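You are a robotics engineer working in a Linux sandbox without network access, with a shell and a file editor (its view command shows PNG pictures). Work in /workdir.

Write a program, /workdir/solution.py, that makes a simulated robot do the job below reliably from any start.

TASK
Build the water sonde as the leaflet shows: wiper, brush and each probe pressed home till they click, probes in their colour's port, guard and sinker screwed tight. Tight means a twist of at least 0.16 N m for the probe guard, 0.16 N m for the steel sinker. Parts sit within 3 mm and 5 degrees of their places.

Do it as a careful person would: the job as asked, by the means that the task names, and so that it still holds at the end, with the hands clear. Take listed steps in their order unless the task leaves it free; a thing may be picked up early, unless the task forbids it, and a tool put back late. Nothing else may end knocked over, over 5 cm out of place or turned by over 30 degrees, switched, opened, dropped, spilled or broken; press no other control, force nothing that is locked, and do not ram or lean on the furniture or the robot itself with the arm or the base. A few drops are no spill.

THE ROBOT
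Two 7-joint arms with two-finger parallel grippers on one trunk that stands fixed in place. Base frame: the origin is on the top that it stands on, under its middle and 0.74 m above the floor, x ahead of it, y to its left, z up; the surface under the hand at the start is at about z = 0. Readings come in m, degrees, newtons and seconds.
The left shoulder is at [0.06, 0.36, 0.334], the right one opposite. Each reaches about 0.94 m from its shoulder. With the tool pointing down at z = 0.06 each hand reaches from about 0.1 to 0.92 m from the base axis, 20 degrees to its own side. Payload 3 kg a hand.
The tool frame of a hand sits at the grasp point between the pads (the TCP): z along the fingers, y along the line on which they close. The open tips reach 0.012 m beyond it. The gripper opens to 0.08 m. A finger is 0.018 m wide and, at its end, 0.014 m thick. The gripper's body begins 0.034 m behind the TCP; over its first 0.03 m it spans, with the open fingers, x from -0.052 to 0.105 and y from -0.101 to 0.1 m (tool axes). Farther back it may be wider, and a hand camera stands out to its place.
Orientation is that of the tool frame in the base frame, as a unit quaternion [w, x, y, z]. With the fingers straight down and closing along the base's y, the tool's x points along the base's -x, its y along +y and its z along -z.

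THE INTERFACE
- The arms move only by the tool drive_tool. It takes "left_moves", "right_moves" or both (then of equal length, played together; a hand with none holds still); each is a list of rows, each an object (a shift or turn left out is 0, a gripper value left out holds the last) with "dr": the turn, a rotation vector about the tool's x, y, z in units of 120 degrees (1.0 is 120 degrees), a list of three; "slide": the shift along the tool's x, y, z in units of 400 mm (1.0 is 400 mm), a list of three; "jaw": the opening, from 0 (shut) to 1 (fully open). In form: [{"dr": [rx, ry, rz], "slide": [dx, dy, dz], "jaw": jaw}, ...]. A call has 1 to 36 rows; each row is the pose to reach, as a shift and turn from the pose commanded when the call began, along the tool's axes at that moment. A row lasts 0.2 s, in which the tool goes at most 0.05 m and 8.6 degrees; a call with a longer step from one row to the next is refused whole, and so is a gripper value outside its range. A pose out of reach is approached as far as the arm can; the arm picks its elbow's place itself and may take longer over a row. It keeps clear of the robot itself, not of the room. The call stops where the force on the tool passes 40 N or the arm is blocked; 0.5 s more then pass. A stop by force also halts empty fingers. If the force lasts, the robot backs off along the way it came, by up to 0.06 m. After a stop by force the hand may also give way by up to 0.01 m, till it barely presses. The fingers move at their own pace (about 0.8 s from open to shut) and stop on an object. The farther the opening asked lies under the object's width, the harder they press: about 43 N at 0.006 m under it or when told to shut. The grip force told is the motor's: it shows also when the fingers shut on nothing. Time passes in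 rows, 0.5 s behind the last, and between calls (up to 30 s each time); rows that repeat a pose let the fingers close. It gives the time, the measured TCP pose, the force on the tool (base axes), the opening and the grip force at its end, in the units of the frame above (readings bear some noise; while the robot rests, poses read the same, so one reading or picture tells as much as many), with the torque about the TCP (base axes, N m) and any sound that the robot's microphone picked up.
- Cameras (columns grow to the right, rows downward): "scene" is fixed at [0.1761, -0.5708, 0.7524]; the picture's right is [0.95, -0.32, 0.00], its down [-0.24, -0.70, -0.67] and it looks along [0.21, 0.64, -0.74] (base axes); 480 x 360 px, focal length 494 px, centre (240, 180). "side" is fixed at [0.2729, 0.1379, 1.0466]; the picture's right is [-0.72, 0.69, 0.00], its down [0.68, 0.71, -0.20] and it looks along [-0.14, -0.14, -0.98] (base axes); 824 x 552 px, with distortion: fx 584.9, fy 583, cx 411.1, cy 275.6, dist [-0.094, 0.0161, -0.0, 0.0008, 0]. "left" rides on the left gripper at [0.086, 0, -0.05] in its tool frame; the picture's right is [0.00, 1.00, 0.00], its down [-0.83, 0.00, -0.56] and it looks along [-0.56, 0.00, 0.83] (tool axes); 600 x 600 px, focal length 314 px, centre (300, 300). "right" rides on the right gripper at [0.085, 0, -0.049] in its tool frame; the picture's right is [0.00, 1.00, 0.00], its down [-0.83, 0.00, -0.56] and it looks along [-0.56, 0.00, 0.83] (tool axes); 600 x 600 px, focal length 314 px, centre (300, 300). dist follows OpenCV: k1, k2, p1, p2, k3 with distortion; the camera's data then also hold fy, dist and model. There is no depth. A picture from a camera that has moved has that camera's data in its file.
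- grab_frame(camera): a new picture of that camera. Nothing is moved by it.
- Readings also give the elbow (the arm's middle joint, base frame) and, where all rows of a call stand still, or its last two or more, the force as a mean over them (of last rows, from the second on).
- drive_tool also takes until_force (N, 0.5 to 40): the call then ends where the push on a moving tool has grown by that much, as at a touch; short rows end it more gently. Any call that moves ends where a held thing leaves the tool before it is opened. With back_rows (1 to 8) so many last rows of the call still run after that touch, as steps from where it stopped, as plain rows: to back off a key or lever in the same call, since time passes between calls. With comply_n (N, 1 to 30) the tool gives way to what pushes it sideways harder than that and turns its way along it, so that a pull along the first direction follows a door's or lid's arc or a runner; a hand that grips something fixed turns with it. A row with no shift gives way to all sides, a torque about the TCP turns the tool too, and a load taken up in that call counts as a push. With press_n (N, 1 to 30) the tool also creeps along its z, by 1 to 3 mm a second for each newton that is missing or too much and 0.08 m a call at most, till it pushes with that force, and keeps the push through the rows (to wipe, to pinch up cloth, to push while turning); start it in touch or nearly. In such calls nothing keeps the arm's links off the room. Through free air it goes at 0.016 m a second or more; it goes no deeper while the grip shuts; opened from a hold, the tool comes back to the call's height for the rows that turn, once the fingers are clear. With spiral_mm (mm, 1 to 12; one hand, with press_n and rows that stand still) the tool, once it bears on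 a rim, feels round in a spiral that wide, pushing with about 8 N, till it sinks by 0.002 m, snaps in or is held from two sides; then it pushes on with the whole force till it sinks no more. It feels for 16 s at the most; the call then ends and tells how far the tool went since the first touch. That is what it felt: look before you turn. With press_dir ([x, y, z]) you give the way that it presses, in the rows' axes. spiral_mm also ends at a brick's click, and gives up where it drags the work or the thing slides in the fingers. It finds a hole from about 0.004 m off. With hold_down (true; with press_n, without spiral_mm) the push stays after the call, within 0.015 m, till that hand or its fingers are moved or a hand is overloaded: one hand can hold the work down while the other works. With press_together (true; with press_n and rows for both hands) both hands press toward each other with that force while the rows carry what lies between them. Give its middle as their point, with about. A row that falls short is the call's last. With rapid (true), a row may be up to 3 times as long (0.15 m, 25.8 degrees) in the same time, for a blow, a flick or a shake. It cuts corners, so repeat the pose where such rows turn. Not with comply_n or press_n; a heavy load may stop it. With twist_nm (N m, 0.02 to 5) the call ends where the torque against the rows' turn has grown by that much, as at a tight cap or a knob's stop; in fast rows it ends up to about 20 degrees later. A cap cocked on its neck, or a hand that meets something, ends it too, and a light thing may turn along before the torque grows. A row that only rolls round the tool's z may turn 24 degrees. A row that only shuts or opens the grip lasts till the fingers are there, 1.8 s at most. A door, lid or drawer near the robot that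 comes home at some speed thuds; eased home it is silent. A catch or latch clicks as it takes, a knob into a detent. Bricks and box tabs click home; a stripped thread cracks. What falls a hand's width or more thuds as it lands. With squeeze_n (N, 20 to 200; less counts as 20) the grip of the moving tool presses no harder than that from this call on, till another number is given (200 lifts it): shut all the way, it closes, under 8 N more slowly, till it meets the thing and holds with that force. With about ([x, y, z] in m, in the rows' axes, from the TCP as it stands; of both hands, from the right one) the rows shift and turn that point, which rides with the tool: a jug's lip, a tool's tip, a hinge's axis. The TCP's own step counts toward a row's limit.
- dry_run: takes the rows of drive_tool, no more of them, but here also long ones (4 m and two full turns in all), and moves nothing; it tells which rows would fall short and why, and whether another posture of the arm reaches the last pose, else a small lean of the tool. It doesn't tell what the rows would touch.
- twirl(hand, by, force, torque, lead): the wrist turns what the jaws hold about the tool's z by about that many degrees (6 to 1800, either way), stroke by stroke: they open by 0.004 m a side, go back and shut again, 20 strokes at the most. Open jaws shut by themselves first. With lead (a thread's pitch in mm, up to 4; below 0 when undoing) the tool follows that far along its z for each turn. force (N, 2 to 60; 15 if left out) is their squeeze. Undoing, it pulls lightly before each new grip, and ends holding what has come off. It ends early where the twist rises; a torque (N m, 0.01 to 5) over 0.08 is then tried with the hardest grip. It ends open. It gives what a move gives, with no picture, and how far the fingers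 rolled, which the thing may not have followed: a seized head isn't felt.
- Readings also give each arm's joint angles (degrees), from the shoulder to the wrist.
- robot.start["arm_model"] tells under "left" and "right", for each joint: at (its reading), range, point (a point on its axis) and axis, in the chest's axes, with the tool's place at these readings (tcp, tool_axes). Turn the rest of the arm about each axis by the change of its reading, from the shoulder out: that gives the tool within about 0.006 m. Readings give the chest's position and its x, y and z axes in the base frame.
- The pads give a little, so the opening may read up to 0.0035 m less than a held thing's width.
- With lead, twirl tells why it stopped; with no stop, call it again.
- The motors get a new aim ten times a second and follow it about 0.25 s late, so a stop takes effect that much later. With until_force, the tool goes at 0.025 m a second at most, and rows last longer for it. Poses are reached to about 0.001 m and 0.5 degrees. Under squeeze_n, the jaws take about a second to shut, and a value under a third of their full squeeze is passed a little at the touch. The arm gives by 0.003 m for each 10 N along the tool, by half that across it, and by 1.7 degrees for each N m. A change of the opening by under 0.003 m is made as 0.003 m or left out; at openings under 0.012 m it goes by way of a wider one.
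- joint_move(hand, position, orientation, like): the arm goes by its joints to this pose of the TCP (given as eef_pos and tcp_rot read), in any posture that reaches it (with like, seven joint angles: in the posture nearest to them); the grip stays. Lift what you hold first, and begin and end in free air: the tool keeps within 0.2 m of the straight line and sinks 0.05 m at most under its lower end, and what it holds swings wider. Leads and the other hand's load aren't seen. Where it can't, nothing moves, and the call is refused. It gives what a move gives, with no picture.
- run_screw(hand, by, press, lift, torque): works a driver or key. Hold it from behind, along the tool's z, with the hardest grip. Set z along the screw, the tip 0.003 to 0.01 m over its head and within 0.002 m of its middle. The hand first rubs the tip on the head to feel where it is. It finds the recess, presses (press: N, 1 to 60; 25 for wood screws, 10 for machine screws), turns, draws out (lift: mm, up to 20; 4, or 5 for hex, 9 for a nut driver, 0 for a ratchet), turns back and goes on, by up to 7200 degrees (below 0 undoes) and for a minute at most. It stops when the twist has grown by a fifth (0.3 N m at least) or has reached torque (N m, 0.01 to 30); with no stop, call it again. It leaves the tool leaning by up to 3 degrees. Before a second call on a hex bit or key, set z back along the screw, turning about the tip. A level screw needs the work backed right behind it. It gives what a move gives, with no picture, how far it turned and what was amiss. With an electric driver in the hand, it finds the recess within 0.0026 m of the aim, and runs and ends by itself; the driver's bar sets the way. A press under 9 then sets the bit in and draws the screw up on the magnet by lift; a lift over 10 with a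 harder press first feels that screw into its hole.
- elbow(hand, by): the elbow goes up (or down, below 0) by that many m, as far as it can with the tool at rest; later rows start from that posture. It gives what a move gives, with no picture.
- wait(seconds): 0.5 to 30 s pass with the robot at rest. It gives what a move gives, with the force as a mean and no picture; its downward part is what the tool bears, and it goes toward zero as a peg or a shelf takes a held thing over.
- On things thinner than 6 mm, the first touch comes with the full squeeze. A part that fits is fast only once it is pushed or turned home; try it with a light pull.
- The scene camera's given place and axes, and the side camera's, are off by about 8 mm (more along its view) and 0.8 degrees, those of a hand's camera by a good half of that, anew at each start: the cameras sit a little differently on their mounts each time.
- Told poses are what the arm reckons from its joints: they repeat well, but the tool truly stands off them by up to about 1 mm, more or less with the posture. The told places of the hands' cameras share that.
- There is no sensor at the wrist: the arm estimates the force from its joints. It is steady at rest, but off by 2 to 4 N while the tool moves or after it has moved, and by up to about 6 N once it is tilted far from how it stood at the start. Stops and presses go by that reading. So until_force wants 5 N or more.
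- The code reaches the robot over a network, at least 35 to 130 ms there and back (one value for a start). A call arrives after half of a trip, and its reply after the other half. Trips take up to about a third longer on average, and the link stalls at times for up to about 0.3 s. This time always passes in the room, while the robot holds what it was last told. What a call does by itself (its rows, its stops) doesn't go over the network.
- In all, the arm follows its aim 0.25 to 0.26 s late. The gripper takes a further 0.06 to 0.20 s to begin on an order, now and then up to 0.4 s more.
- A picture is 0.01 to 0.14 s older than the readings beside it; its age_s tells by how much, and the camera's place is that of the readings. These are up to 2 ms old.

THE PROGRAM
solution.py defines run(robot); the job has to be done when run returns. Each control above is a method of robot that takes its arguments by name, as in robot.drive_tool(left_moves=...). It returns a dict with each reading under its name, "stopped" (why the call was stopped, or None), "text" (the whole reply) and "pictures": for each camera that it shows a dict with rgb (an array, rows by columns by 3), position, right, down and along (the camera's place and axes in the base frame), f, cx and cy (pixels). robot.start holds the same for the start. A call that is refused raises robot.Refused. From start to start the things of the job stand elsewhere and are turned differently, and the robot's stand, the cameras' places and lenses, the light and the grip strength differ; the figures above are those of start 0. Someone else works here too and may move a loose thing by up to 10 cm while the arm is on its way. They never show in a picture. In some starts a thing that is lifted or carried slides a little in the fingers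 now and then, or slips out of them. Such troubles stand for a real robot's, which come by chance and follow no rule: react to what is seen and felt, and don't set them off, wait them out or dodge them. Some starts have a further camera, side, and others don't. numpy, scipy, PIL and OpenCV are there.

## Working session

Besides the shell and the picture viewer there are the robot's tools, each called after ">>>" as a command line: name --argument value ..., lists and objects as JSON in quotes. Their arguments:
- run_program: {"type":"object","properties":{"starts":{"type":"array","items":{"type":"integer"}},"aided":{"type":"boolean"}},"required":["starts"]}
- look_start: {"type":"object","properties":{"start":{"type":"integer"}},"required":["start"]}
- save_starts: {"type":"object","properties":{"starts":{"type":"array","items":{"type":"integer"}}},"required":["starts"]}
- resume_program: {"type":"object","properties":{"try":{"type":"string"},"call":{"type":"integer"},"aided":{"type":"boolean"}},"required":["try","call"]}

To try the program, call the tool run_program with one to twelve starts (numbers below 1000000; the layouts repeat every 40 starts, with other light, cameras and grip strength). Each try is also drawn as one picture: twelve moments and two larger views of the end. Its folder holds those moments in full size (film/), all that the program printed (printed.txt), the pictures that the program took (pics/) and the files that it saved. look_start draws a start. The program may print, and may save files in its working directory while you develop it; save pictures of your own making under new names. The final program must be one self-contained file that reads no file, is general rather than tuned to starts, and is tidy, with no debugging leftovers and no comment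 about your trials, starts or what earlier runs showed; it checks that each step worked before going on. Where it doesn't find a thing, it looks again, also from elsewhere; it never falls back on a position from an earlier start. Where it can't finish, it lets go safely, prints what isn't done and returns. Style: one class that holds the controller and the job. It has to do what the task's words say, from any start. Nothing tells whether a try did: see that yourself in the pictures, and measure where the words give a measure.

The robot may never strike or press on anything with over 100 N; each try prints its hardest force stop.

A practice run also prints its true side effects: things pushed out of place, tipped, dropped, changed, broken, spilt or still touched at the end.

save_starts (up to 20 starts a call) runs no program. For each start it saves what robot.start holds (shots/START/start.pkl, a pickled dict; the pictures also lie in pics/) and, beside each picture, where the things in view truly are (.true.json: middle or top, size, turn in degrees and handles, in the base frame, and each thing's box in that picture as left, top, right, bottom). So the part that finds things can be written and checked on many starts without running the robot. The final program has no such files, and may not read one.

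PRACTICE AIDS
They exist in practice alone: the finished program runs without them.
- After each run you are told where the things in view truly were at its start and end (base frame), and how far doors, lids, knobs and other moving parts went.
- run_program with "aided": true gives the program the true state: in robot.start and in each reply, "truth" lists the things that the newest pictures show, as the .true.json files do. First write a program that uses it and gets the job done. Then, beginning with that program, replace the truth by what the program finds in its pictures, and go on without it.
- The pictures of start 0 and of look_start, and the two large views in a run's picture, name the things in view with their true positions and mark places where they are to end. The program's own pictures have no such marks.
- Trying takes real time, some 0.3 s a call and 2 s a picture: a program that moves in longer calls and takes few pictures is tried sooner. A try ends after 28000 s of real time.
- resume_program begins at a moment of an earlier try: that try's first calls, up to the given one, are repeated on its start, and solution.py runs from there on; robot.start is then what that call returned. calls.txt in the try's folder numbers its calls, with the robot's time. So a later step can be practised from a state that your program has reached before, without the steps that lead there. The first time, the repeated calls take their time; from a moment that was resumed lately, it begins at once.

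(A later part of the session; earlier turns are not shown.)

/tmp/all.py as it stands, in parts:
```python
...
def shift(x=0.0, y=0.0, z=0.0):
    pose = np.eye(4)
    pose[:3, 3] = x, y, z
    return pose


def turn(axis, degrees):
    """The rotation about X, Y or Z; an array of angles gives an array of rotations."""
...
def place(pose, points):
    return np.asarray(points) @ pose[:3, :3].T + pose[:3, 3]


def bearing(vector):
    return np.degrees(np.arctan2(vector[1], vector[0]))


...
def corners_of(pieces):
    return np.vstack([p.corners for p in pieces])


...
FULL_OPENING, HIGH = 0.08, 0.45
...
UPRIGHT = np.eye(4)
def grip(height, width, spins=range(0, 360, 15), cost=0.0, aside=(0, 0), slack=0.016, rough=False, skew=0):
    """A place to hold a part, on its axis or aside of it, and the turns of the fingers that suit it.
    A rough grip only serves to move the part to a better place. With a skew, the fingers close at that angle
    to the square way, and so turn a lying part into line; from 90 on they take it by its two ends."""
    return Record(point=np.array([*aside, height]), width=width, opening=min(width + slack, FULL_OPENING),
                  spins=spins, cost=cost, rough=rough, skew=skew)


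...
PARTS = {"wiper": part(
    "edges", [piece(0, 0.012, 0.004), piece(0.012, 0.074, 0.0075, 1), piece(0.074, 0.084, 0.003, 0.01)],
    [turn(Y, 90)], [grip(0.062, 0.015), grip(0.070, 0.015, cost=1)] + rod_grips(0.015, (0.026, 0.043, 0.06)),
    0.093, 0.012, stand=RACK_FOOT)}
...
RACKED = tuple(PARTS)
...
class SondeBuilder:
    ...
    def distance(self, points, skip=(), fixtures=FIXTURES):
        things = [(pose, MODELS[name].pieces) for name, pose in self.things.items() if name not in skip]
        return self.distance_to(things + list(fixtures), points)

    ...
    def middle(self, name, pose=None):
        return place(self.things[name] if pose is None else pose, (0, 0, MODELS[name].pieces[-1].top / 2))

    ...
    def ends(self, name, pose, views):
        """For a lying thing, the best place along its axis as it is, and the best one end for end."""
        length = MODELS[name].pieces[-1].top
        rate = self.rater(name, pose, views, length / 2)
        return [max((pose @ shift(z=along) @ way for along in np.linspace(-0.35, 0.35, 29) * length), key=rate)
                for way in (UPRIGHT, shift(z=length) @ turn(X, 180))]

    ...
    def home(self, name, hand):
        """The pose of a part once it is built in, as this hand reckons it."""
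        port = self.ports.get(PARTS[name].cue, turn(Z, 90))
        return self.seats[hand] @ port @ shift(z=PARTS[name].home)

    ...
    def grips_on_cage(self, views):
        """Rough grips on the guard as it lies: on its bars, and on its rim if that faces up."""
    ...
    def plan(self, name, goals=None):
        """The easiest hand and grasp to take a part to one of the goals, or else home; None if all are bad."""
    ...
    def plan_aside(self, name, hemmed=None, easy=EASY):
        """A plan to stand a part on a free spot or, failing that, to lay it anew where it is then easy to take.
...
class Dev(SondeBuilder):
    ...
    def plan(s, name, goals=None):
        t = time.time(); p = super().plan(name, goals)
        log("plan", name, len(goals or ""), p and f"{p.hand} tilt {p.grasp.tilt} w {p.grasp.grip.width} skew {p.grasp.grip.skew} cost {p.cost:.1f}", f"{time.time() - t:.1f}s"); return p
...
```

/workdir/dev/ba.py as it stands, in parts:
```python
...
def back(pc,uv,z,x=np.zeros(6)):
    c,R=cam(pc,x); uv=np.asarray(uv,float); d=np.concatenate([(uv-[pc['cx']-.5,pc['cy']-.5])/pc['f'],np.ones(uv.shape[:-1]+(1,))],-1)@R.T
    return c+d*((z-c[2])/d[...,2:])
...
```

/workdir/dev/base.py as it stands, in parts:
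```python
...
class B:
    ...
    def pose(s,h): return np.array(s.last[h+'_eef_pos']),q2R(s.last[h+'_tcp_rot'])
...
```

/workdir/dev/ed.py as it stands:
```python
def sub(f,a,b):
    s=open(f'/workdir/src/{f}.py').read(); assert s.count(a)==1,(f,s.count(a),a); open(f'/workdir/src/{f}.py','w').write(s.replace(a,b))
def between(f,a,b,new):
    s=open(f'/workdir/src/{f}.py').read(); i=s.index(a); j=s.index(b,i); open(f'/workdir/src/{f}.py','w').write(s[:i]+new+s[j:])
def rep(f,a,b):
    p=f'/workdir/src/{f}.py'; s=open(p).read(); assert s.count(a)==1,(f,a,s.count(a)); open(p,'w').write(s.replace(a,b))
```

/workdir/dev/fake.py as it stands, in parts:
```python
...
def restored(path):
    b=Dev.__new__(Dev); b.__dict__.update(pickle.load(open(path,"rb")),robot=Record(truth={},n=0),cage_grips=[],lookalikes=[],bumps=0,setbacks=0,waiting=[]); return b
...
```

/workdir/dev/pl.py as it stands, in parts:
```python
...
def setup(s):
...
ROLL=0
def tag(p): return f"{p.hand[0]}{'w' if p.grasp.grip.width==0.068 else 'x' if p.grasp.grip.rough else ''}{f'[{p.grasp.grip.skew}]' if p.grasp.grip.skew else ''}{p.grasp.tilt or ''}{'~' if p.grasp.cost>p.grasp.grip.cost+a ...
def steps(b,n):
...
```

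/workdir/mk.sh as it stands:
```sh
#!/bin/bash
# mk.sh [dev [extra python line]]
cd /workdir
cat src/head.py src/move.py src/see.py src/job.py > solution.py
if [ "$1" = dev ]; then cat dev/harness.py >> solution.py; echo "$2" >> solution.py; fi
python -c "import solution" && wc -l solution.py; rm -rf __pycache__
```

```bash
cd /workdir; for s in 1011 1016 1017 1018 1019; do echo "== $s"; grep -n "DROP\|^note\|^plan\|=====" runs/074_start$s/log.txt | awk -v n=0 '/DROP/{last=NR} {a[NR]=$0} END{for(i=last;i<=last+12&&i<=NR;i++) print substr(a[i],1,170)}'; done; cat dev/pl2.py; cat dev/fake.py; cat dev/from.sh; cat rs.sh
```

```text
== 1011
288:DROP brush at [ 0.335 -0.109  0.384] grip 0.068
290:note brush [ 0.3348 -0.1087  0.3838] err[-30.7 -58.0 369.7] yaw -136.1 true -10.0 tilt 90
293:===== brush after call 290
297:note brush [ 0.362  -0.0536  0.    ] err[2.0 2.4 -5.2] yaw -10.4 true -10.0 tilt 90
308:note brush [ 0.3591 -0.0642  0.0126] err[0.4 -0.6 -0.6] yaw 80.5 true -10.0 tilt 90
310:note sinker [ 0.4842 -0.1915  0.    ] err[1.2 1.5 0.0] yaw 0.0 true -15.0 tilt 0
312:note guard [ 0.1998 -0.241   0.0421] err[1.5 0.0 -0.9] yaw 74.3 true 156.0 tilt 90
313:plan brush 0 None 0.0s
314:plan brush 4 None 0.0s
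315:plan brush 31 None 0.0s
319:note sinker [ 0.4839 -0.1918  0.    ] err[0.9 1.2 0.0] yaw 0.0 true -15.0 tilt 0
321:note brush [ 0.363  -0.0544  0.    ] err[3.0 1.6 -5.2] yaw 169.8 true -10.0 tilt 90
322:plan sinker 2 right tilt 0 w 0.042 skew 0 cost 1.9 4.0s
== 1016
550:DROP brush at [ 0.185 -0.136  0.136] grip 0.068
552:note brush [ 0.1851 -0.1359  0.1356] err[5.6 -17.4 127.6] yaw -44.9 true 47.0 tilt 90
555:===== brush after call 541
559:note brush [ 0.1789 -0.1181  0.0069] err[-0.4 0.6 -1.1] yaw -42.9 true 47.0 tilt 90
568:note brush [ 0.179  -0.1181  0.0069] err[-0.4 0.6 -1.1] yaw -43.5 true 47.0 tilt 90
570:note guard [ 0.3707 -0.2194  0.    ] err[-0.3 0.6 -0.5] yaw 0.0 true -30.0 tilt 0
572:note sinker [ 0.1955 -0.2465  0.    ] err[0.5 -0.5 0.0] yaw 0.0 true 168.0 tilt 0
573:plan brush 0 None 0.0s
574:plan brush 4 left tilt -67 w 0.068 skew 0 cost 15.1 3.4s
575:plan brush 26 left tilt 92 w 0.068 skew 0 cost 4.4 4.3s
585:note brush [ 0.1901 -0.1316  0.01  ] err[0.1 0.8 -0.6] yaw -90.0 true 2.0 tilt 102
591:note brush [ 0.1906 -0.1292  0.0069] err[-0.0 1.1 -1.1] yaw -87.2 true 2.0 tilt 90
593:note guard [ 0.3705 -0.2192  0.    ] err[-0.5 0.8 -0.5] yaw 0.0 true -30.0 tilt 0
== 1017
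297:DROP purple probe at [0.284 0.058 0.193] grip 0.014
299:note purple probe [0.2836 0.0579 0.1926] err[-55.2 -57.4 222.6] yaw -47.6 true 151.0 tilt 90
302:===== purple probe after call 291
307:note purple probe [0.3588 0.1458 0.0069] err[1.4 -1.3 -0.1] yaw -119.8 true 151.0 tilt 90
318:note purple probe [0.3579 0.1477 0.0069] err[0.6 0.5 -0.1] yaw -119.7 true 151.0 tilt 90
319:plan purple probe 0 None 0.6s
320:plan purple probe 5 left tilt 92 w 0.014 skew 0 cost 5.5 1.3s
335:note purple probe [ 0.2937 -0.16    0.0207] err[-0.0 0.1 2.2] yaw 0.1 true -101.0 tilt 98
341:note purple probe [ 0.3402 -0.1537  0.01  ] err[10.2 6.3 40.0] yaw 0.0 true -90.0 tilt 90
343:note purple probe [ 0.3768 -0.1597  0.0069] err[9.8 0.4 -0.1] yaw 179.9 true -90.0 tilt 90
351:note purple probe [ 0.2929 -0.1602  0.0069] err[-0.1 0.1 -0.1] yaw 0.4 true -90.0 tilt 90
353:note guard [ 0.1889 -0.2388  0.    ] err[-0.1 1.2 -0.5] yaw 0.0 true -64.0 tilt 0
355:note sinker [ 0.5252 -0.1812  0.    ] err[-0.8 -0.2 0.0] yaw 0.0 true 99.0 tilt 0
== 1018
406:DROP brush at [0.374 0.016 0.21 ] grip 0.068
408:note brush [0.3745 0.0164 0.2104] err[-21.8 5.1 210.2] yaw -179.9 true 21.0 tilt 90
411:===== brush after call 421
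415:note brush [0.392  0.0174 0.0069] err[-1.2 -0.9 -1.1] yaw -68.9 true 21.0 tilt 90
425:note brush [0.3925 0.0176 0.0069] err[-0.7 -0.6 -1.1] yaw -68.9 true 21.0 tilt 90
427:note guard [ 0.3496 -0.1752  0.0421] err[-1.7 -1.0 -0.9] yaw -152.9 true 118.0 tilt 90
428:plan brush 0 None 0.0s
429:plan brush 5 None 0.4s
430:plan brush 27 None 0.9s
436:note brush [0.3921 0.0169 0.0069] err[-1.1 -1.3 -1.1] yaw -69.1 true 21.0 tilt 90
446:note brush [0.3923 0.0177 0.0069] err[-0.9 -0.5 -1.1] yaw -69.0 true 21.0 tilt 90
448:note guard [ 0.35   -0.1758  0.0421] err[-1.5 -1.4 -0.9] yaw -153.2 true 118.0 tilt 90
449:plan brush 0 None 0.0s
== 1019
309:DROP brush at [0.234 0.081 0.406] grip 0.068
311:note brush [0.2335 0.0805 0.4064] err[42.5 -13.5 406.2] yaw 34.2 true 46.0 tilt 90
314:===== brush after call 310
323:note brush [0.1981 0.0873 0.0069] err[1.5 -1.4 -1.1] yaw 136.5 true 46.0 tilt 90
334:note brush [0.198  0.0883 0.0069] err[1.4 -0.4 -1.1] yaw 136.1 true 46.0 tilt 90
336:note guard [ 0.206  -0.0813  0.0421] err[0.5 -3.3 -0.9] yaw -165.9 true -85.0 tilt 90
337:plan brush 0 None 0.0s
338:plan brush 3 None 0.1s
339:plan brush 17 None 0.7s
345:note brush [0.198  0.0874 0.0069] err[1.4 -1.3 -1.1] yaw 136.1 true 46.0 tilt 90
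355:note brush [0.1983 0.088  0.0075] err[1.8 -0.6 -1.1] yaw 135.6 true 46.0 tilt 90
357:note guard [ 0.2061 -0.0817  0.0421] err[0.4 -2.9 -0.9] yaw -166.6 true -85.0 tilt 90
358:plan brush 0 None 0.0s
from pl import *
import pl
def sim2(s,seed):
    rng=np.random.default_rng(seed*100+s); b=setup(s); out=[]; t0=time.time()
    for n in DELIVERED: b.things[n]=shift(*rng.uniform(-.003,.003,2))@b.things[n]
    for n in PARTS:
        txt=''
        if n=='guard' and b.guard_would_hem_in('sinker'):
            q=b.plan_aside('sinker'); txt='(sinker first '+(tag(q) if q else 'NONE')+')'
            if q: g=b.best_goal('sinker',q.hand,q.grasp,q.goals)[1]; b.things['sinker']=shift(*b.middle('sinker',g)[:2])
        txt+=steps(b,n)
        b.things[n]=b.home(n,b.hand); b.built.append(n); out.append(txt)
    print(s,seed,' '.join(out).strip(),f'{time.time()-t0:.0f}s',flush=True)
if __name__=='__main__':
    sim2(int(sys.argv[1]),int(sys.argv[2]))
import sys,pickle,glob,time,json
src=''.join(open(f'/workdir/{f}.py').read() for f in('src/head','src/move','src/see','src/job','dev/harness'))
open('/tmp/all.py','w').write(src); exec(compile(src,'/tmp/all.py','exec'))
class Refused(Exception): pass
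def records(run):
    out=[]; f=open(glob.glob(f'/workdir/runs/{run}*/rec.pkl')[0],'rb')
    while True:
        try: out.append(pickle.load(f))
        except EOFError: return out
def decode(reply): return dict(reply,pictures={c:dict(p,rgb=cv2.imdecode(p['rgb'],1)) for c,p in reply['pictures'].items()})
class Replay:
    """Plays back a recorded try; stops where the program leaves the record."""
    def __init__(s,run,upto=10**9):
        s.rec=records(run); s.start=decode(s.rec[0][2]); s.Refused=Refused; s.n=0; s.truth={}; s.upto=upto
    def __getattr__(s,name):
        def call(**kw):
            s.n+=1
            if s.n>=len(s.rec) or s.n>s.upto or s.rec[s.n][0]!=name: raise EOFError(s.n)
            r=s.rec[s.n][2]
            if isinstance(r,str): raise Refused(r)
            for t in r.get('truth') or []: s.truth[t['name']]=t
            return decode(r)
        return call
def draw(b,view,items,s=2):
    im=np.clip(view.rgb[...,::-1]*170/np.median(view.light),0,255).astype(np.uint8); im[~view.clear]=im[~view.clear]*0.75; im=cv2.resize(im,None,fx=s,fy=s,interpolation=cv2.INTER_CUBIC)
    for n,p in items:
        if p is not None:
            for w,o in b.outlines(view,MODELS[n],p): cv2.polylines(im,[np.round(((o+.5)*s-.5)*16).astype(np.int32)],True,(0,255,255),1,cv2.LINE_AA,4)
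    return np.ascontiguousarray(im[::-1,::-1])
def allviews(run,b=None):
    """Every picture of a try as a view, with the call number and the truth at that time."""
    rec=records(run); b=b or Dev(Record(start=decode(rec[0][2]),Refused=Refused,truth={},n=0)); last=rec[0][2]; V=[]
    for n,(name,kw,r) in enumerate(rec):
        if isinstance(r,str): continue
        if 'left_finger_gap' in r: last=r
        if name=='grab_frame':
            h=kw['camera']; b.reply=last; v=b.make_view(decode(r)['pictures'][h],h,b.tool(h),last[h+'_finger_gap']); v.n=n; v.truth={t['name']:t for t in r.get('truth') or []}; V.append(v)
    return b,V
def surveyed(run):
    """Replays the calibration of a try and returns the builder and all views."""
    class D(Dev):
        def find_leaflet(s,views): raise EOFError
    global LOG
    LOG=open('/dev/null','w'); b=D(Replay(run))
    try: b.survey()
    except EOFError: pass
    b.__class__=Dev; LOG=None
    return allviews(run,b)
def true_guard(t): return shift(*t['centre'][:2],0.0425)@turn(Z,t['yaw']-90)@turn(Y,90)@shift(z=-0.0655)
def crop(b,v,im,point,half,size=300):
    c=b.project(v,np.array(point)); r=half*v.f/norm(b.camera(v)[:3,3]-point); s=im.shape[0]/600
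    c=(599-c+.5)*s; k=size/(2*r*s); return cv2.warpAffine(im,np.array([[k,0,size/2-k*c[0]],[0,k,size/2-k*c[1]]]),(size,size),flags=cv2.INTER_CUBIC)
def restored(path):
    b=Dev.__new__(Dev); b.__dict__.update(pickle.load(open(path,"rb")),robot=Record(truth={},n=0),cage_grips=[],lookalikes=[],bumps=0,setbacks=0,waiting=[]); return b
def drops(run):
    """The practice drops of a try, each with its builder and views."""
    path=glob.glob(f'/workdir/runs/{run}*/drops.pkl')[0]; D=pickle.load(open(path,'rb')); rec=records(run); out=[]
    for d in D:
        b=Dev.__new__(Dev); b.__dict__.update(pickle.loads(d['state']),robot=Record(truth={TRUE[d['name']]:d['truth']},n=0),refused=[]); d=Record(**d); d.b=b; d.run=run
        def view(n):
            h=rec[n][1]['camera']; v=b.make_view(decode(rec[n][2])['pictures'][h],h,0.08); v.n=n; return v
        d.far=[view(n) for n in d.far]; d.near=[view(n) for n in d.near]; d.c=np.array(d.truth['centre'])
        if d.c[2]>0: out.append(d)
    return out
#!/bin/bash
# from.sh survey_state.pkl part [hand] [fallen] [steps]: dev build that goes on with this part, all earlier ones being built
cd /workdir; ./mk.sh dev; python dev/mkstates.py $1 >> solution.py
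cat >> solution.py <<F
def SCRIPT(b):
    b.hand = "${3:-right}"
    names = list(PARTS); k = names.index("$2")
    for n in names[:k]: b.built.append(n); b.note(n, b.home(n, list(b.seats)[-1]))
    if ${4:-0}: b.rests["$2"] = PARTS["$2"].rests; b.lost.add("$2")
    ${6:-pass}
    for n in names[k:k + ${5:-9}]: b.build_in(n)
F
#!/bin/bash
# rs.sh state.pkl... [script.py]
cd /workdir; ./mk.sh dev; python dev/mkstates.py $(printf "%s\n" "$@" | grep pkl$) >> solution.py; for a in "$@"; do [[ $a == *.py ]] && cat $a >> solution.py; done; true
```

View /workdir/runs/074_start1018/film.png

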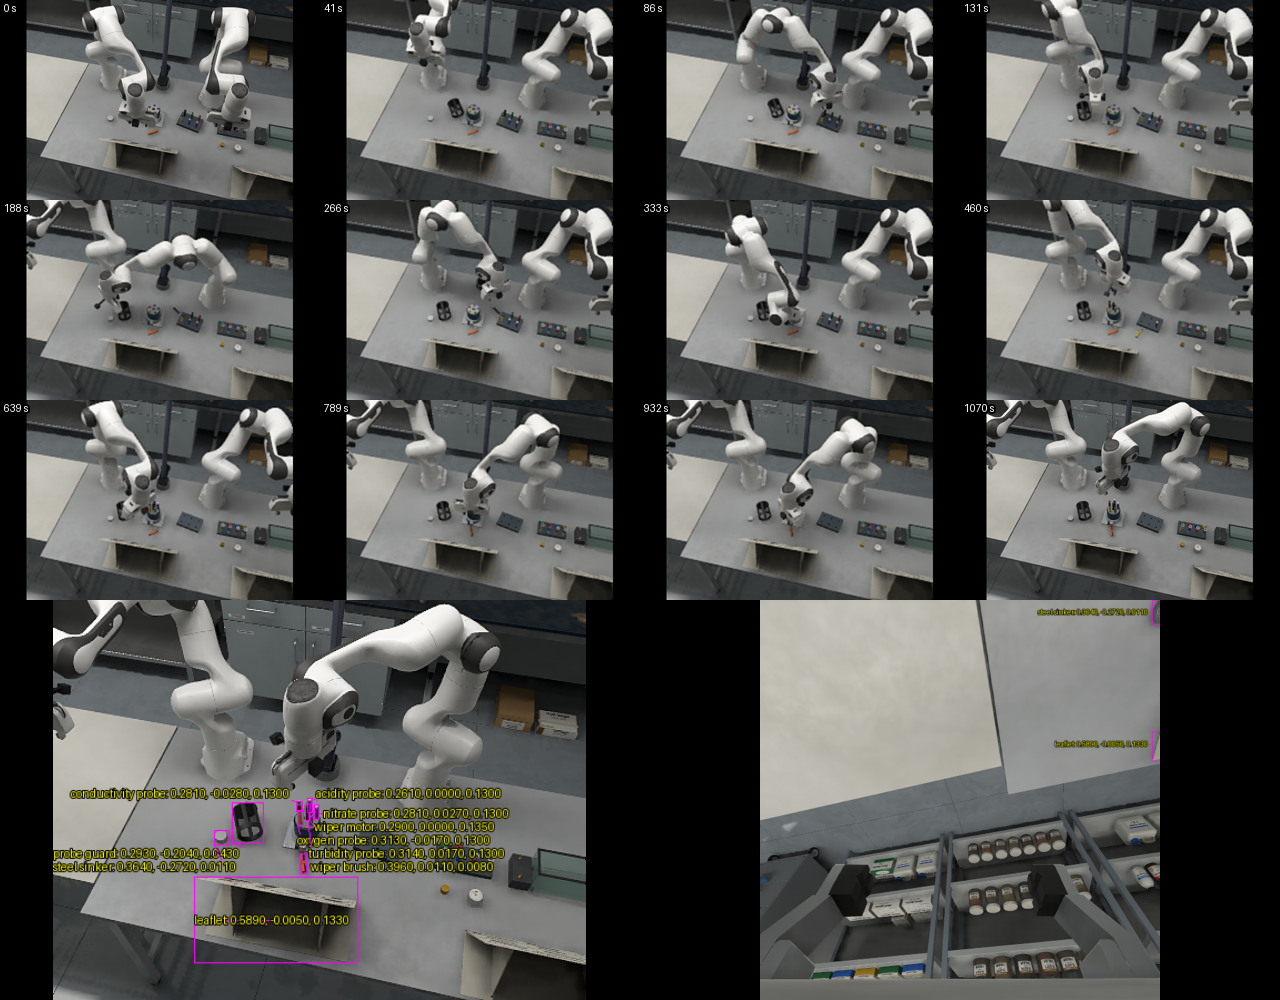

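```bash
cd /workdir; grep -n "DROP\|^note brush\|^plan\|=====\|^held\|^hover\|RECOV\|force\b.*stop\|Stopped" runs/074_start1016/log.txt | awk -F: '$1>355 && $1<760' | cut -c1-190 | head -90
```

```text
356:RECOVER
357:note brush [0.3937 0.0354 0.2097] err[18.5 48.1 209.5] yaw 54.0 true 60.0 tilt 90
360:===== brush after call 357
364:note brush [ 0.3674 -0.01    0.0069] err[-0.9 -0.9 -1.1] yaw -29.7 true 60.0 tilt 90
372:note brush [ 0.3677 -0.0098  0.0069] err[-0.5 -0.6 -1.1] yaw -29.0 true 60.0 tilt 90
375:plan brush 0 None 0.0s
376:plan brush 5 left tilt 45 w 0.068 skew 0 cost 15.3 2.5s
377:plan brush 26 left tilt 55 w 0.068 skew 0 cost 10.5 2.0s
381:hover brush #378 r0.89 d [0.3 0.6 0. ] err[-0.2 -0.0 -1.1] yaw -29.7 true 60.0 tilt 90
383:  #380 t665.4 l 8 {'until_force': 8} p[0.3809 -0.0162 0.0200] F[1 -0 2] Tz-0.16 g0.0799 q[29 41 18 110 -2 64 18] stopped in row 8 (left hand): the force on the tool changed by as much as
384:RECOVER
389:note brush [ 0.3675 -0.0098  0.0069] err[-0.8 -0.6 -1.1] yaw -29.8 true 60.0 tilt 90
397:note brush [ 0.3675 -0.0096  0.0069] err[-0.7 -0.3 -1.1] yaw -29.1 true 60.0 tilt 90
400:plan brush 0 None 0.0s
401:plan brush 5 right tilt 45 w 0.068 skew 0 cost 17.0 2.4s
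402:plan brush 26 right tilt 55 w 0.068 skew 0 cost 10.8 1.4s
408:hover brush #404 r0.91 d [0.6 0.2 0. ] err[-0.2 -0.2 -1.1] yaw -30.0 true 60.0 tilt 90
410:  #406 t718.4 r 8 {'until_force': 8} p[0.3810 -0.0164 0.0203] F[2 0 -1] Tz0.11 g0.0799 q[25 32 14 129 39 42 33] stopped in row 8 (right hand): the force on the tool changed by as much as
411:RECOVER
416:note brush [ 0.3683 -0.009   0.0069] err[0.0 0.2 -1.1] yaw -29.3 true 60.0 tilt 90
424:note brush [ 0.368  -0.0096  0.0082] err[-0.3 -0.4 -0.4] yaw -29.4 true 60.0 tilt 90
427:plan brush 0 None 0.0s
428:plan brush 5 None 0.3s
429:plan brush 26 None 0.2s
436:note brush [ 0.3685 -0.0082  0.0069] err[0.2 1.0 -1.1] yaw -29.2 true 60.0 tilt 90
439:plan guard 3 right tilt 35 w 0.0315 skew 0 cost 3.7 0.6s
441:hover guard #433 r0.57 d [-0.6 -0.3  0. ] err[-0.3 -0.0 -0.9] yaw -41.8 true 40.0 tilt 90
449:  #442 t785.2 r 36 {'until_force': 6} p[0.3709 -0.2197 0.1170] F[4 -2 0] Tz0.30 g0.0313 q[-9 5 23 150 27 56 -157] stopped in row 13 (right hand): the force on the tool changed by as much
459:note brush [ 0.3677 -0.0086  0.0069] err[-0.5 0.6 -1.1] yaw -28.9 true 60.0 tilt 90
465:note brush [ 0.3681 -0.0092  0.0069] err[-0.2 0.0 -1.1] yaw -29.4 true 60.0 tilt 90
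477:note brush [ 0.368  -0.0096  0.0069] err[-0.2 -0.3 -1.1] yaw -28.9 true 60.0 tilt 90
480:plan brush 0 None 0.0s
481:plan brush 4 right tilt -67 w 0.068 skew 0 cost 16.6 3.1s
482:plan brush 27 right tilt -80 w 0.068 skew 0 cost 10.4 5.1s
486:hover brush #476 r0.92 d [0.1 0.2 0. ] err[-0.1 -0.0 -1.1] yaw -27.8 true 60.0 tilt 90
488:  #478 t851.8 r 8 {'until_force': 8} p[0.3807 -0.0162 0.0195] F[3 -1 0] Tz0.10 g0.0796 q[26 28 18 138 3 18 -113] stopped in row 8 (right hand): the force on the tool changed by as much a
489:RECOVER
494:note brush [ 0.3682 -0.0092  0.0069] err[-0.0 0.0 -1.1] yaw -29.5 true 60.0 tilt 90
503:note brush [ 0.368  -0.0094  0.0069] err[-0.2 -0.1 -1.1] yaw -29.0 true 60.0 tilt 90
506:plan brush 0 None 0.0s
507:plan brush 4 right tilt 45 w 0.068 skew 0 cost 18.1 4.8s
508:plan brush 27 left tilt -80 w 0.068 skew 0 cost 12.4 2.0s
514:hover brush #503 r0.92 d [-0.6 -0.   0. ] err[-0.7 0.0 -1.1] yaw -27.4 true 60.0 tilt 90
516:  #505 t911.9 l 8 {'until_force': 8} p[0.3797 -0.0164 0.0194] F[1 0 3] Tz0.11 g0.0799 q[-19 65 64 124 -70 59 -117] stopped in row 8 (left hand): the force on the tool changed by as much 
517:RECOVER
527:note brush [ 0.3677 -0.009   0.0069] err[-0.6 0.2 -1.1] yaw -29.6 true 60.0 tilt 90
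535:note brush [ 0.3675 -0.0097  0.0069] err[-0.7 -0.5 -1.1] yaw -29.2 true 60.0 tilt 90
538:plan brush 0 None 0.0s
539:plan brush 4 left tilt 45 w 0.068 skew 0 cost 18.2 4.4s
540:plan brush 27 left tilt 55 w 0.068 skew 0 cost 13.6 6.3s
543:hover brush #531 r0.89 d [0.6 0.9 0. ] err[-0.2 0.3 -1.1] yaw -29.8 true 60.0 tilt 90
545:  #533 t972.8 l 8 {'until_force': 8} p[0.3817 -0.0160 0.0191] F[0 1 2] Tz0.11 g0.0799 q[32 41 14 109 0 65 16] stopped in row 8 (left hand): the force on the tool changed by as much as wa
550:DROP brush at [ 0.185 -0.136  0.136] grip 0.068
551:RECOVER
552:note brush [ 0.1851 -0.1359  0.1356] err[5.6 -17.4 127.6] yaw -44.9 true 47.0 tilt 90
555:===== brush after call 541
559:note brush [ 0.1789 -0.1181  0.0069] err[-0.4 0.6 -1.1] yaw -42.9 true 47.0 tilt 90
568:note brush [ 0.179  -0.1181  0.0069] err[-0.4 0.6 -1.1] yaw -43.5 true 47.0 tilt 90
573:plan brush 0 None 0.0s
574:plan brush 4 left tilt -67 w 0.068 skew 0 cost 15.1 3.4s
575:plan brush 26 left tilt 92 w 0.068 skew 0 cost 4.4 4.3s
577:hover brush #561 r0.86 d [ 0.2 -0.   0. ] err[-0.4 0.4 -1.1] yaw -45.3 true 47.0 tilt 90
583:  #568 t1036.4 l 17 {'until_force': 6} p[0.1901 -0.1414 0.0151] F[1 -1 0] Tz0.14 g0.0673 q[73 33 3 124 -7 32 -9] stopped in row 15 (left hand): the force on the tool changed by as much a
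585:note brush [ 0.1901 -0.1316  0.01  ] err[0.1 0.8 -0.6] yaw -90.0 true 2.0 tilt 102
591:note brush [ 0.1906 -0.1292  0.0069] err[-0.0 1.1 -1.1] yaw -87.2 true 2.0 tilt 90
596:plan brush 0 None 0.0s
597:plan brush 4 None 0.4s
598:plan brush 26 left tilt -92 w 0.068 skew 0 cost 4.0 3.6s
601:hover brush #581 r0.92 d [-0.2 -0.1  0. ] err[-0.5 0.9 -1.1] yaw -89.5 true 2.0 tilt 90
607:  #588 t1071.0 l 17 {'until_force': 6} p[0.1958 -0.1451 0.0139] F[0 1 2] Tz0.19 g0.0673 q[64 32 9 130 -19 17 -136] stopped in row 15 (left hand): the force on the tool changed by as much
609:note brush [ 0.1856 -0.1348  0.0065] err[0.1 0.7 -1.5] yaw -45.1 true 47.0 tilt 90
616:note brush [ 0.1858 -0.135   0.0069] err[0.5 0.7 -1.1] yaw -43.2 true 47.0 tilt 90
621:plan brush 0 None 0.0s
622:plan brush 4 left tilt -67 w 0.068 skew 0 cost 15.2 1.1s
624:hover brush #601 r0.92 d [-0.9  0.3  0. ] err[-0.7 0.8 -1.1] yaw -45.9 true 47.0 tilt 90
632:  #610 t1112.6 l 17 {'until_force': 6} p[0.1942 0.1462 0.0170] F[2 -0 0] Tz0.16 g0.0673 q[-2 25 28 164 90 44 -8] stopped in row 14 (left hand): the force on the tool passed its limit at 
634:note brush [0.1908 0.1406 0.0072] err[1.0 1.3 -0.3] yaw -30.0 true -31.0 tilt 11
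642:note brush [0.1997 0.1537 0.    ] err[1.7 0.7 -0.3] yaw 150.2 true -30.0 tilt 90
643:plan brush 0 right tilt 0 w 0.014 skew 0 cost 5.3 0.7s
649:hover brush #628 r0.72 d [ 0.8 -0.5  0. ] err[2.5 0.3 -0.3] yaw 150.2 true -30.0 tilt 90
656:held brush #636 r0.59 d [ 2.4 -0.  -2.4] err[2.2 -0.9 -2.5] yaw 92.1 true -89.0 tilt 90
658:  #638 t1153.6 r 6 {'until_force': 7} p[0.2882 -0.0003 0.1914] F[1 1 -1] Tz-0.01 g0.0148 q[55 -7 2 150 0 37 -31] stopped in row 5 (right hand): the force on the tool changed by as much a
662:  #642 t1158.3 r 7 {'until_force': 7} p[0.2863 0.0012 0.1916] F[2 -0 1] Tz0.15 g0.0148 q[55 -7 3 150 0 37 -31] stopped in row 6 (right hand): the force on the tool changed by as much as 
665:  #645 t1161.2 r 7 {'until_force': 7} p[0.2879 -0.0001 0.1913] F[1 -0 -0] Tz0.20 g0.0148 q[55 -7 3 150 0 37 -31] stopped in row 3 (right hand): the force on the tool changed by as much a
669:  #649 t1165.4 r 7 {'until_force': 7} p[0.2882 -0.0022 0.1913] F[2 -0 -0] Tz0.05 g0.0148 q[55 -7 3 151 0 37 -31] stopped in row 3 (right hand): the force on the tool changed by as much a
673:  #653 t1169.7 r 7 {'until_force': 7} p[0.2881 0.0027 0.1912] F[3 -0 -0] Tz0.13 g0.0148 q[54 -6 4 150 0 37 -31] stopped in row 4 (right hand): the force on the tool changed by as much as
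677:  #657 t1173.9 r 7 {'until_force': 7} p[0.2860 -0.0009 0.1914] F[5 0 2] Tz0.03 g0.0148 q[54 -7 4 151 0 37 -31] stopped in row 4 (right hand): the force on the tool changed by as much as 
681:  #661 t1178.2 r 7 {'until_force': 7} p[0.2860 0.0016 0.1912] F[2 -1 -2] Tz0.00 g0.0148 q[54 -7 4 150 1 37 -31] stopped in row 4 (right hand): the force on the tool changed by as much as
685:  #665 t1182.5 r 7 {'until_force': 7} p[0.2890 -0.0005 0.1912] F[1 -1 -0] Tz0.06 g0.0148 q[54 -7 4 150 0 37 -32] stopped in row 4 (right hand): the force on the tool changed by as much a
689:  #669 t1186.8 r 7 {'until_force': 7} p[0.2900 0.0019 0.1910] F[2 -1 1] Tz0.11 g0.0148 q[54 -6 4 150 0 37 -32] stopped in row 4 (right hand): the force on the tool changed by as much as 
```

View /workdir/runs/074_start1016/film.png

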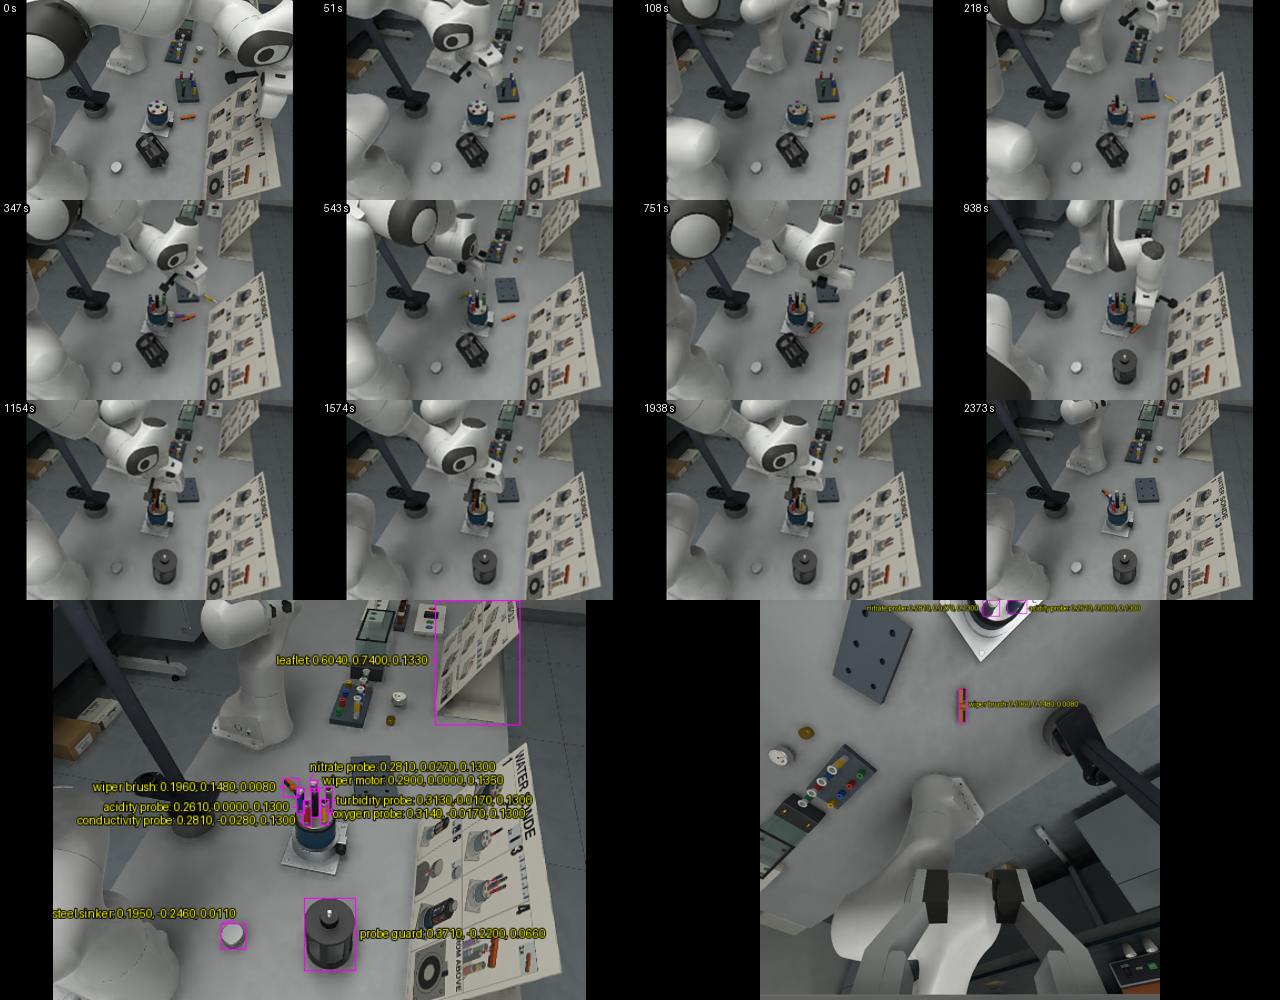

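```bash
cd /workdir; cat > /tmp/e2.py <<'EOF'
import sys; sys.path.insert(0,'/workdir/dev')
from ed import rep
rep('head','''def grip(height, width, spins=range(0, 360, 15), cost=0.0, aside=(0, 0), slack=0.016, rough=False, skew=0):
    """A place to hold a part, on its axis or aside of it, and the turns of the fingers that suit it.
    A rough grip only serves to move the part to a better place. With a skew, the fingers close at that angle
    to the square way, and so turn a lying part into line; from 90 on they take it by its two ends."""
    return Record(point=np.array([*aside, height]), width=width, opening=min(width + slack, FULL_OPENING),
                  spins=spins, cost=cost, rough=rough, skew=skew)
''','''def grip(height, width, spins=range(0, 360, 15), cost=0.0, aside=(0, 0), slack=0.016, rough=False, skew=0):
    """A place to hold a part, on its axis or aside of it, and the turns of the fingers that suit it.
    A rough grip only serves to move the part to a better place. With a skew, the fingers close at that angle
    to the square way, and so turn a lying part into line."""
    return Record(point=np.array([*aside, height]), width=width, opening=min(width + slack, FULL_OPENING),
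                  spins=spins, cost=cost, rough=rough, skew=skew, axes=UPRIGHT)


def end_grip(length, cost, aside, slack=0.016, skew=0):
    """A rough grip on the foot and the head of a part that lies on its side."""
    hold = grip(length / 2, length, (0, 180), cost, aside, slack, True, skew)
    hold.axes = turn(X, 90)
    return hold
''')
rep('head','''    + [grip(0.037, 0.074, (0, 180), 5 + 200 * abs(y), (0, y), rough=True, skew=skew)
       for y in (0, 0.006, -0.006, 0.009, -0.009) for skew in (90, -90)],
''','''    + [end_grip(0.074, 5 + 200 * abs(y), (0, y)) for y in (0, 0.006, -0.006, 0.009, -0.009)],
''')
rep('head','''    + [grip(height, 0.013, (0, 180), 3 + abs(skew) / 20, (x, 0), 0.016 + abs(skew) / 1100, True, skew)
       for height in (0.0145, 0.006) for x in (-0.022, 0, 0.022) for skew in (0, 25, -25, 45, -45, 60, -60)],
''','''    + [grip(height, 0.013, (0, 180), 3 + abs(skew) / 20, (x, 0), 0.016 + abs(skew) / 1100, True, skew)
       for height in (0.0145, 0.006) for x in (-0.022, 0, 0.022) for skew in SKEWS]
    + [end_grip(0.015, 3 + abs(skew) / 20, (x, 0), 0.016 + abs(skew) / 1100, skew)
       for x in (-0.022, 0, 0.022) for skew in SKEWS],
''')
rep('head','''    + [grip(0.011, 0.022, (0, 180), angle / 40 + 100 * abs(y), (-0.008, y), slack, True, skew)
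       for y in (0, 0.009, -0.009) for angle, slack in ((90, 0.016), (115, 0.026)) for skew in (angle, -angle)],
''','''    + [end_grip(0.022, 2.25 + abs(skew) / 40 + 100 * abs(y), (-0.008, y), 0.016 + abs(skew) / 2500, skew)
       for y in (0, 0.009, -0.009) for skew in SKEWS[:3]],
''')
rep('head','''UPRIGHT = np.eye(4)
''','''UPRIGHT, SKEWS = np.eye(4), (0, 25, -25, 45, -45, 60, -60)
''')
rep('job','''        may_skew = abs(pose[Z, Z if name == "brush" else X]) > 0.9
''','''        may_skew = np.abs(pose[Z, [Y, Z] if name == "brush" else [X]]).max() > 0.9
''')
rep('job','''                tool = swung @ shift(*hold.point) @ turn(Z, spin) @ turn(Y, 180 - tilt)
''','''                tool = swung @ shift(*hold.point) @ hold.axes @ turn(Z, spin) @ turn(Y, 180 - tilt)
''')
rep('job','''inv(pose) @ tool, inv(swung if abs(hold.skew) < 90 else pose) @ tool''','''inv(pose) @ tool, inv(swung) @ tool''')
rep('job','''        Each spot is tried once."""''','''        Each spot is tried once. The narrow brush may tip over, and so may a part that is only put back."""''')
rep('job','''        self.rests[name] = [min(PARTS[name].rests, key=lambda rest: abs(rest[Z, Z] - goal[Z, Z]))]
''','''        if goals and name != "brush":
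            self.rests[name] = [min(PARTS[name].rests, key=lambda rest: abs(rest[Z, Z] - goal[Z, Z]))]
''')
EOF
python /tmp/e2.py; ./mk.sh dev; cat dev/pl.py; ls runs/074_start10{11,16,17,18,19}/state_*.pkl | tr '\n' ' '
```

```text
1677 solution.py
from fake import *
L=pickle.load(open('layouts.pkl','rb'))
def setup(s):
    d=pickle.load(open(f'/workdir/shots/{s}/start.pkl','rb')); b=SondeBuilder(Record(start=d,Refused=Refused)); b.hand='right'
    c=L[s]['sonde']; c=(0.24,-0.04) if c[0]<0.26 else (0.29,round(c[1]*20)/20); S=shift(*c); b.things['sonde']=S; b.things['next job']=S
    b.seats={h:S for h in SHOULDERS if norm(S[:2,3]-SHOULDERS[h][:2])<0.7}
    b.ports={k:turn(Z,a+180)@shift(-PORT_CIRCLE) for k,a in{'red':-108,'yellow':-36,'green':36,'blue':180,'purple':108}.items()}
    T={t['name']:t for t in L[s]['things'] if t['name']!='leaflet' or abs(t['centre'][1]-c[1])<0.3}
    w=T['wiper motor']; rack=shift(*w['centre'][:2])@turn(Z,w['yaw'])@shift(-0.05,0.025); b.things['rack']=rack
    for n,cell in zip(RACKED,((.05,-.025),(-.05,-.025),(.05,.025),(0,-.025),(0,.025),(-.05,.025))): b.things[n]=shift(*place(rack,(*cell,RACK_FOOT)))
    if 'leaflet' in T: t=T['leaflet']; b.things['easel']=shift(*t['centre'][:2])@turn(Z,t['yaw']+90)@shift(0.098)
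    else: b.things['easel']=shift(0.70,c[1])
    b.things['leaflet']=b.things['easel']@shift(-0.195)@MODELS['leaflet'].rests[0]
    t=T['wiper brush']; b.things['brush']=shift(*t['centre'][:2])@turn(Z,t['yaw'])
    t=T['probe guard']; b.things['guard']=true_guard(dict(t,yaw=t['yaw']+7.6)); b.things['sinker']=shift(*T['steel sinker']['centre'][:2])
    return b
ROLL=0
def tag(p): return f"{p.hand[0]}{'w' if p.grasp.grip.width==0.068 else 'x' if p.grasp.grip.rough else ''}{f'[{p.grasp.grip.skew}]' if p.grasp.grip.skew else ''}{p.grasp.tilt or ''}{'~' if p.grasp.cost>p.grasp.grip.cost+abs(p.grasp.tilt)/12+0.5 else ''}:{p.cost:.0f}"
def steps(b,n):
    txt=''
    for k in range(6):
        if n=='guard': b.cage_roll=lambda *a:ROLL; b.cage_grips=b.grips_on_cage([])
        p=b.plan(n)
        q=None if p and (n in RACKED and b.things[n][Z,Z]>.9 or p.cost<EASY+4*k) else b.plan_aside(n,easy=EASY+4*k)
        if p and not(q and q.cost+3<p.cost): b.hand=p.hand; return txt+tag(p)
        m=n
        if not q:
            sp={o:norm(b.middle(o)-b.middle(n)) for o in DELIVERED if o not in (n,*b.built)}
            for m in sorted(sp,key=sp.get):
                if sp[m]<0.19:
                    if m=='guard': b.cage_roll=lambda *a:ROLL; b.cage_grips=b.grips_on_cage([])
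                    q=b.plan_aside(m,n)
                    if q: txt+=f'({m})'; break
        if not q: return txt+'FAIL'
        b.hand=q.hand; g=b.best_goal(m,q.hand,q.grasp,q.goals)[1]; r=min(PARTS[m].rests,key=lambda r:abs(r[Z,Z]-g[Z,Z]))
        b.things[m]=min((shift(*b.middle(m,g)[:2])@turn(Z,y)@r for y in range(0,360,5)),key=lambda p:norm((p-g)[:3,X if m=='brush' else Z])); txt+=tag(q)+f"{'S' if g[Z,Z]>.9 else 'U' if g[Z,Z]<-.9 else 'L'}>"
    return txt+'LOOP'
def sim(s,names=PARTS):
    b=setup(s); out=[]; t0=time.time()
    for n in PARTS:
        txt=steps(b,n) if n in names else ''
        b.things[n]=b.home(n,b.hand); b.built.append(n); out.append(txt)
    print(s,' '.join(out),f'{time.time()-t0:.0f}s',flush=True)
if __name__=='__main__':
    for s in map(int,sys.argv[1:]): sim(s,DELIVERED)
runs/074_start1011/state_112.pkl runs/074_start1011/state_131.pkl runs/074_start1011/state_148.pkl runs/074_start1011/state_165.pkl runs/074_start1011/state_178.pkl runs/074_start1011/state_210.pkl runs/074_start1011/state_233.pkl runs/074_start1011/state_290.pkl runs/074_start1011/state_54.pkl runs/074_start1011/state_69.pkl runs/074_start1011/state_85.pkl runs/074_start1016/state_115.pkl runs/074_start1016/state_144.pkl runs/074_start1016/state_161.pkl runs/074_start1016/state_177.pkl runs/074_start1016/state_190.pkl runs/074_start1016/state_263.pkl runs/074_start1016/state_332.pkl runs/074_start1016/state_357.pkl runs/074_start1016/state_541.pkl runs/074_start1016/state_55.pkl runs/074_start1016/state_65.pkl runs/074_start1016/state_98.pkl runs/074_start1017/state_188.pkl runs/074_start1017/state_210.pkl runs/074_start1017/state_245.pkl runs/074_start1017/state_263.pkl runs/074_start1017/state_279.pkl runs/074_start1017/state_291.pkl runs/074_start1017/state_369.pkl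 runs/074_start1017/state_53.pkl runs/074_start1017/state_66.pkl runs/074_start1018/state_208.pkl runs/074_start1018/state_226.pkl runs/074_start1018/state_255.pkl runs/074_start1018/state_273.pkl runs/074_start1018/state_289.pkl runs/074_start1018/state_299.pkl runs/074_start1018/state_331.pkl runs/074_start1018/state_365.pkl runs/074_start1018/state_421.pkl runs/074_start1018/state_53.pkl runs/074_start1018/state_69.pkl runs/074_start1019/state_100.pkl runs/074_start1019/state_117.pkl runs/074_start1019/state_166.pkl runs/074_start1019/state_182.pkl runs/074_start1019/state_200.pkl runs/074_start1019/state_217.pkl runs/074_start1019/state_289.pkl runs/074_start1019/state_310.pkl runs/074_start1019/state_53.pkl runs/074_start1019/state_64.pkl 
```

```bash
cd /workdir/dev; cat > mc.py <<'EOF'
# mc.py k n count part : drops a part at random places and asks the planner alone whether it gets it back
import sys,os; sys.path.insert(0,'/workdir/dev'); os.chdir('/workdir/dev')
from pl import *
def case(name,i):
    rng=np.random.default_rng(i*7+len(name)); 
    while True:
        s=int(rng.integers(40)); b=setup(s); order=list(PARTS)
        for n in order[:order.index(name)]: b.things[n]=b.home(n,list(b.seats)[-1]); b.built.append(n)
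        a,c=b.middle(name)[:2],b.things['sonde'][:2,3]; t=rng.uniform(0,1)
        xy=a+(c-a)*t+rng.normal(0,0.06,2); rests=PARTS[name].rests; rest=rests[1] if name in RACKED else rests[rng.integers(len(rests))]
        pose=shift(*xy)@turn(Z,rng.uniform(0,360))@rest; b.things.pop(name)
        pts=place(pose,corners_of(PARTS[name].pieces))
        if b.distance(pts).min()>0.001 and xy[0]>0.05: b.things[name]=pose; return s,b
def first_step(b,n):
    if n=='guard': b.cage_roll=lambda *a:ROLL; b.cage_grips=b.grips_on_cage([])
    p=b.plan(n) or b.plan_aside(n)
    return tag(p) if p else 'NONE'
if __name__=='__main__':
    k,n,count=map(int,sys.argv[1:4]); name=sys.argv[4]
    for i in range(k,count,n):
        s,b=case(name,i); t=time.time(); p=b.things[name]; m=b.middle(name)-b.things['sonde'][:3,3]
        print(name,i,'layout',s,'rel',m[:2].round(3),'zz',p[Z,Z].round(1),'axis',round(bearing(p[:2,X if name=='brush' else Z])%180),first_step(b,name),f'{time.time()-t:.0f}s',flush=True)
EOF
cat > /tmp/t2.py <<'EOF'
import sys,os; sys.path.insert(0,'/workdir/dev'); os.chdir('/workdir/dev')
from pl import *
for run,st,c,yaw,z in (('1011',290,(0.36,-0.056),-10,0.006),('1016',357,(0.375,-0.013),60,0),('1018',421,(0.396,0.011),21,0),('1019',310,(0.191,0.094),46,0)):
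    b=restored(f'/workdir/runs/074_start{run}/state_{st}.pkl'); b.__class__=SondeBuilder; b.failures=[]
    b.things['brush']=shift(*c,z)@turn(Z,yaw)@PARTS['brush'].rests[1]; t=time.time()
    print(run,steps(b,'brush'),round(time.time()-t),flush=True)
EOF
OMP_NUM_THREADS=1 /tmp/py /tmp/t2.py; for k in 0 1; do (OMP_NUM_THREADS=1 /tmp/py /workdir/dev/mc.py $k 2 80 brush > /tmp/mc_brush$k 2>&1 &) ; done; sleep 240; cat /tmp/mc_brush? | wc -l; grep -h NONE /tmp/mc_brush?
```

```text
1011 lx-165:7L>rw45:8S>r:5 12
1016 lw55:10L>lw80:6L>lw92:5L>rw45:16S>lw:7 38
1018 lx152:8L>rw45:11S>r:5 13
1019 rx[25]165:7L>rw45:8S>l:5 10
80
```

```bash
cd /workdir; (for p in "purple probe" wiper; do OMP_NUM_THREADS=1 /tmp/py /workdir/dev/mc.py 0 1 100 "$p"; done > /tmp/mc_a 2>&1 & for p in sinker "yellow probe"; do OMP_NUM_THREADS=1 /tmp/py /workdir/dev/mc.py 0 1 100 "$p"; done > /tmp/mc_b 2>&1; wait); cat /tmp/mc_a /tmp/mc_b | wc -l; grep -h NONE /tmp/mc_a /tmp/mc_b
```

```text
Still running in the background as job /tmp/bash_jobs.1000/0b510107de2e (pid 11828).
```

```bash
cat /tmp/bash_jobs.1000/0b510107de2e/stdout
```

```text
400
purple probe 7 layout 14 rel [-0.107  0.04 ] zz 0.0 axis 69 NONE 2s
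purple probe 12 layout 30 rel [0.116 0.079] zz 0.0 axis 20 NONE 4s
purple probe 34 layout 29 rel [0.059 0.07 ] zz 0.0 axis 153 NONE 4s
purple probe 51 layout 30 rel [0.064 0.107] zz 0.0 axis 143 NONE 3s
purple probe 53 layout 10 rel [0.064 0.062] zz 0.0 axis 124 NONE 3s
purple probe 57 layout 8 rel [0.097 0.029] zz 0.0 axis 141 NONE 3s
purple probe 67 layout 3 rel [-0.057  0.381] zz 0.0 axis 160 NONE 3s
wiper 2 layout 25 rel [-0.057  0.094] zz 0.0 axis 166 NONE 3s
wiper 3 layout 34 rel [0.022 0.206] zz 0.0 axis 113 NONE 3s
wiper 8 layout 14 rel [-0.107  0.04 ] zz 0.0 axis 69 NONE 1s
wiper 13 layout 29 rel [-0.073  0.106] zz 0.0 axis 147 NONE 3s
wiper 14 layout 22 rel [ 0.106 -0.012] zz 0.0 axis 129 NONE 3s
wiper 26 layout 10 rel [-0.141  0.122] zz 0.0 axis 135 NONE 3s
wiper 31 layout 15 rel [-0.179  0.211] zz 0.0 axis 20 NONE 2s
wiper 41 layout 7 rel [-0.126  0.058] zz 0.0 axis 1 NONE 3s
wiper 44 layout 14 rel [-0.006  0.118] zz 0.0 axis 163 NONE 2s
wiper 49 layout 9 rel [-0.046  0.062] zz 0.0 axis 41 NONE 2s
wiper 50 layout 8 rel [-0.141  0.225] zz 0.0 axis 133 NONE 3s
wiper 68 layout 25 rel [-0.045  0.087] zz 0.0 axis 27 NONE 3s
wiper 79 layout 17 rel [-0.08   0.096] zz 0.0 axis 106 NONE 3s
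wiper 93 layout 21 rel [0.027 0.092] zz 0.0 axis 154 NONE 3s
wiper 94 layout 0 rel [-0.2    0.047] zz 0.0 axis 110 NONE 3s
wiper 96 layout 0 rel [-0.029  0.174] zz 0.0 axis 111 NONE 3s
wiper 98 layout 24 rel [-0.057 -0.056] zz 0.0 axis 121 NONE 3s
yellow probe 7 layout 14 rel [-0.107  0.04 ] zz 0.0 axis 69 NONE 2s
yellow probe 12 layout 29 rel [-0.06   0.097] zz 0.0 axis 147 NONE 3s
yellow probe 13 layout 22 rel [ 0.145 -0.014] zz 0.0 axis 129 NONE 3s
yellow probe 15 layout 35 rel [0.028 0.128] zz 0.0 axis 65 NONE 4s
yellow probe 25 layout 22 rel [0.095 0.013] zz 0.0 axis 127 NONE 3s
yellow probe 29 layout 30 rel [0.056 0.065] zz 0.0 axis 153 NONE 4s
yellow probe 46 layout 30 rel [-0.025  0.111] zz 0.0 axis 81 NONE 3s
yellow probe 48 layout 8 rel [-0.105  0.332] zz 0.0 axis 127 NONE 3s
yellow probe 51 layout 31 rel [-0.046  0.088] zz 0.0 axis 1 NONE 3s
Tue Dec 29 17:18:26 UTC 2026
```

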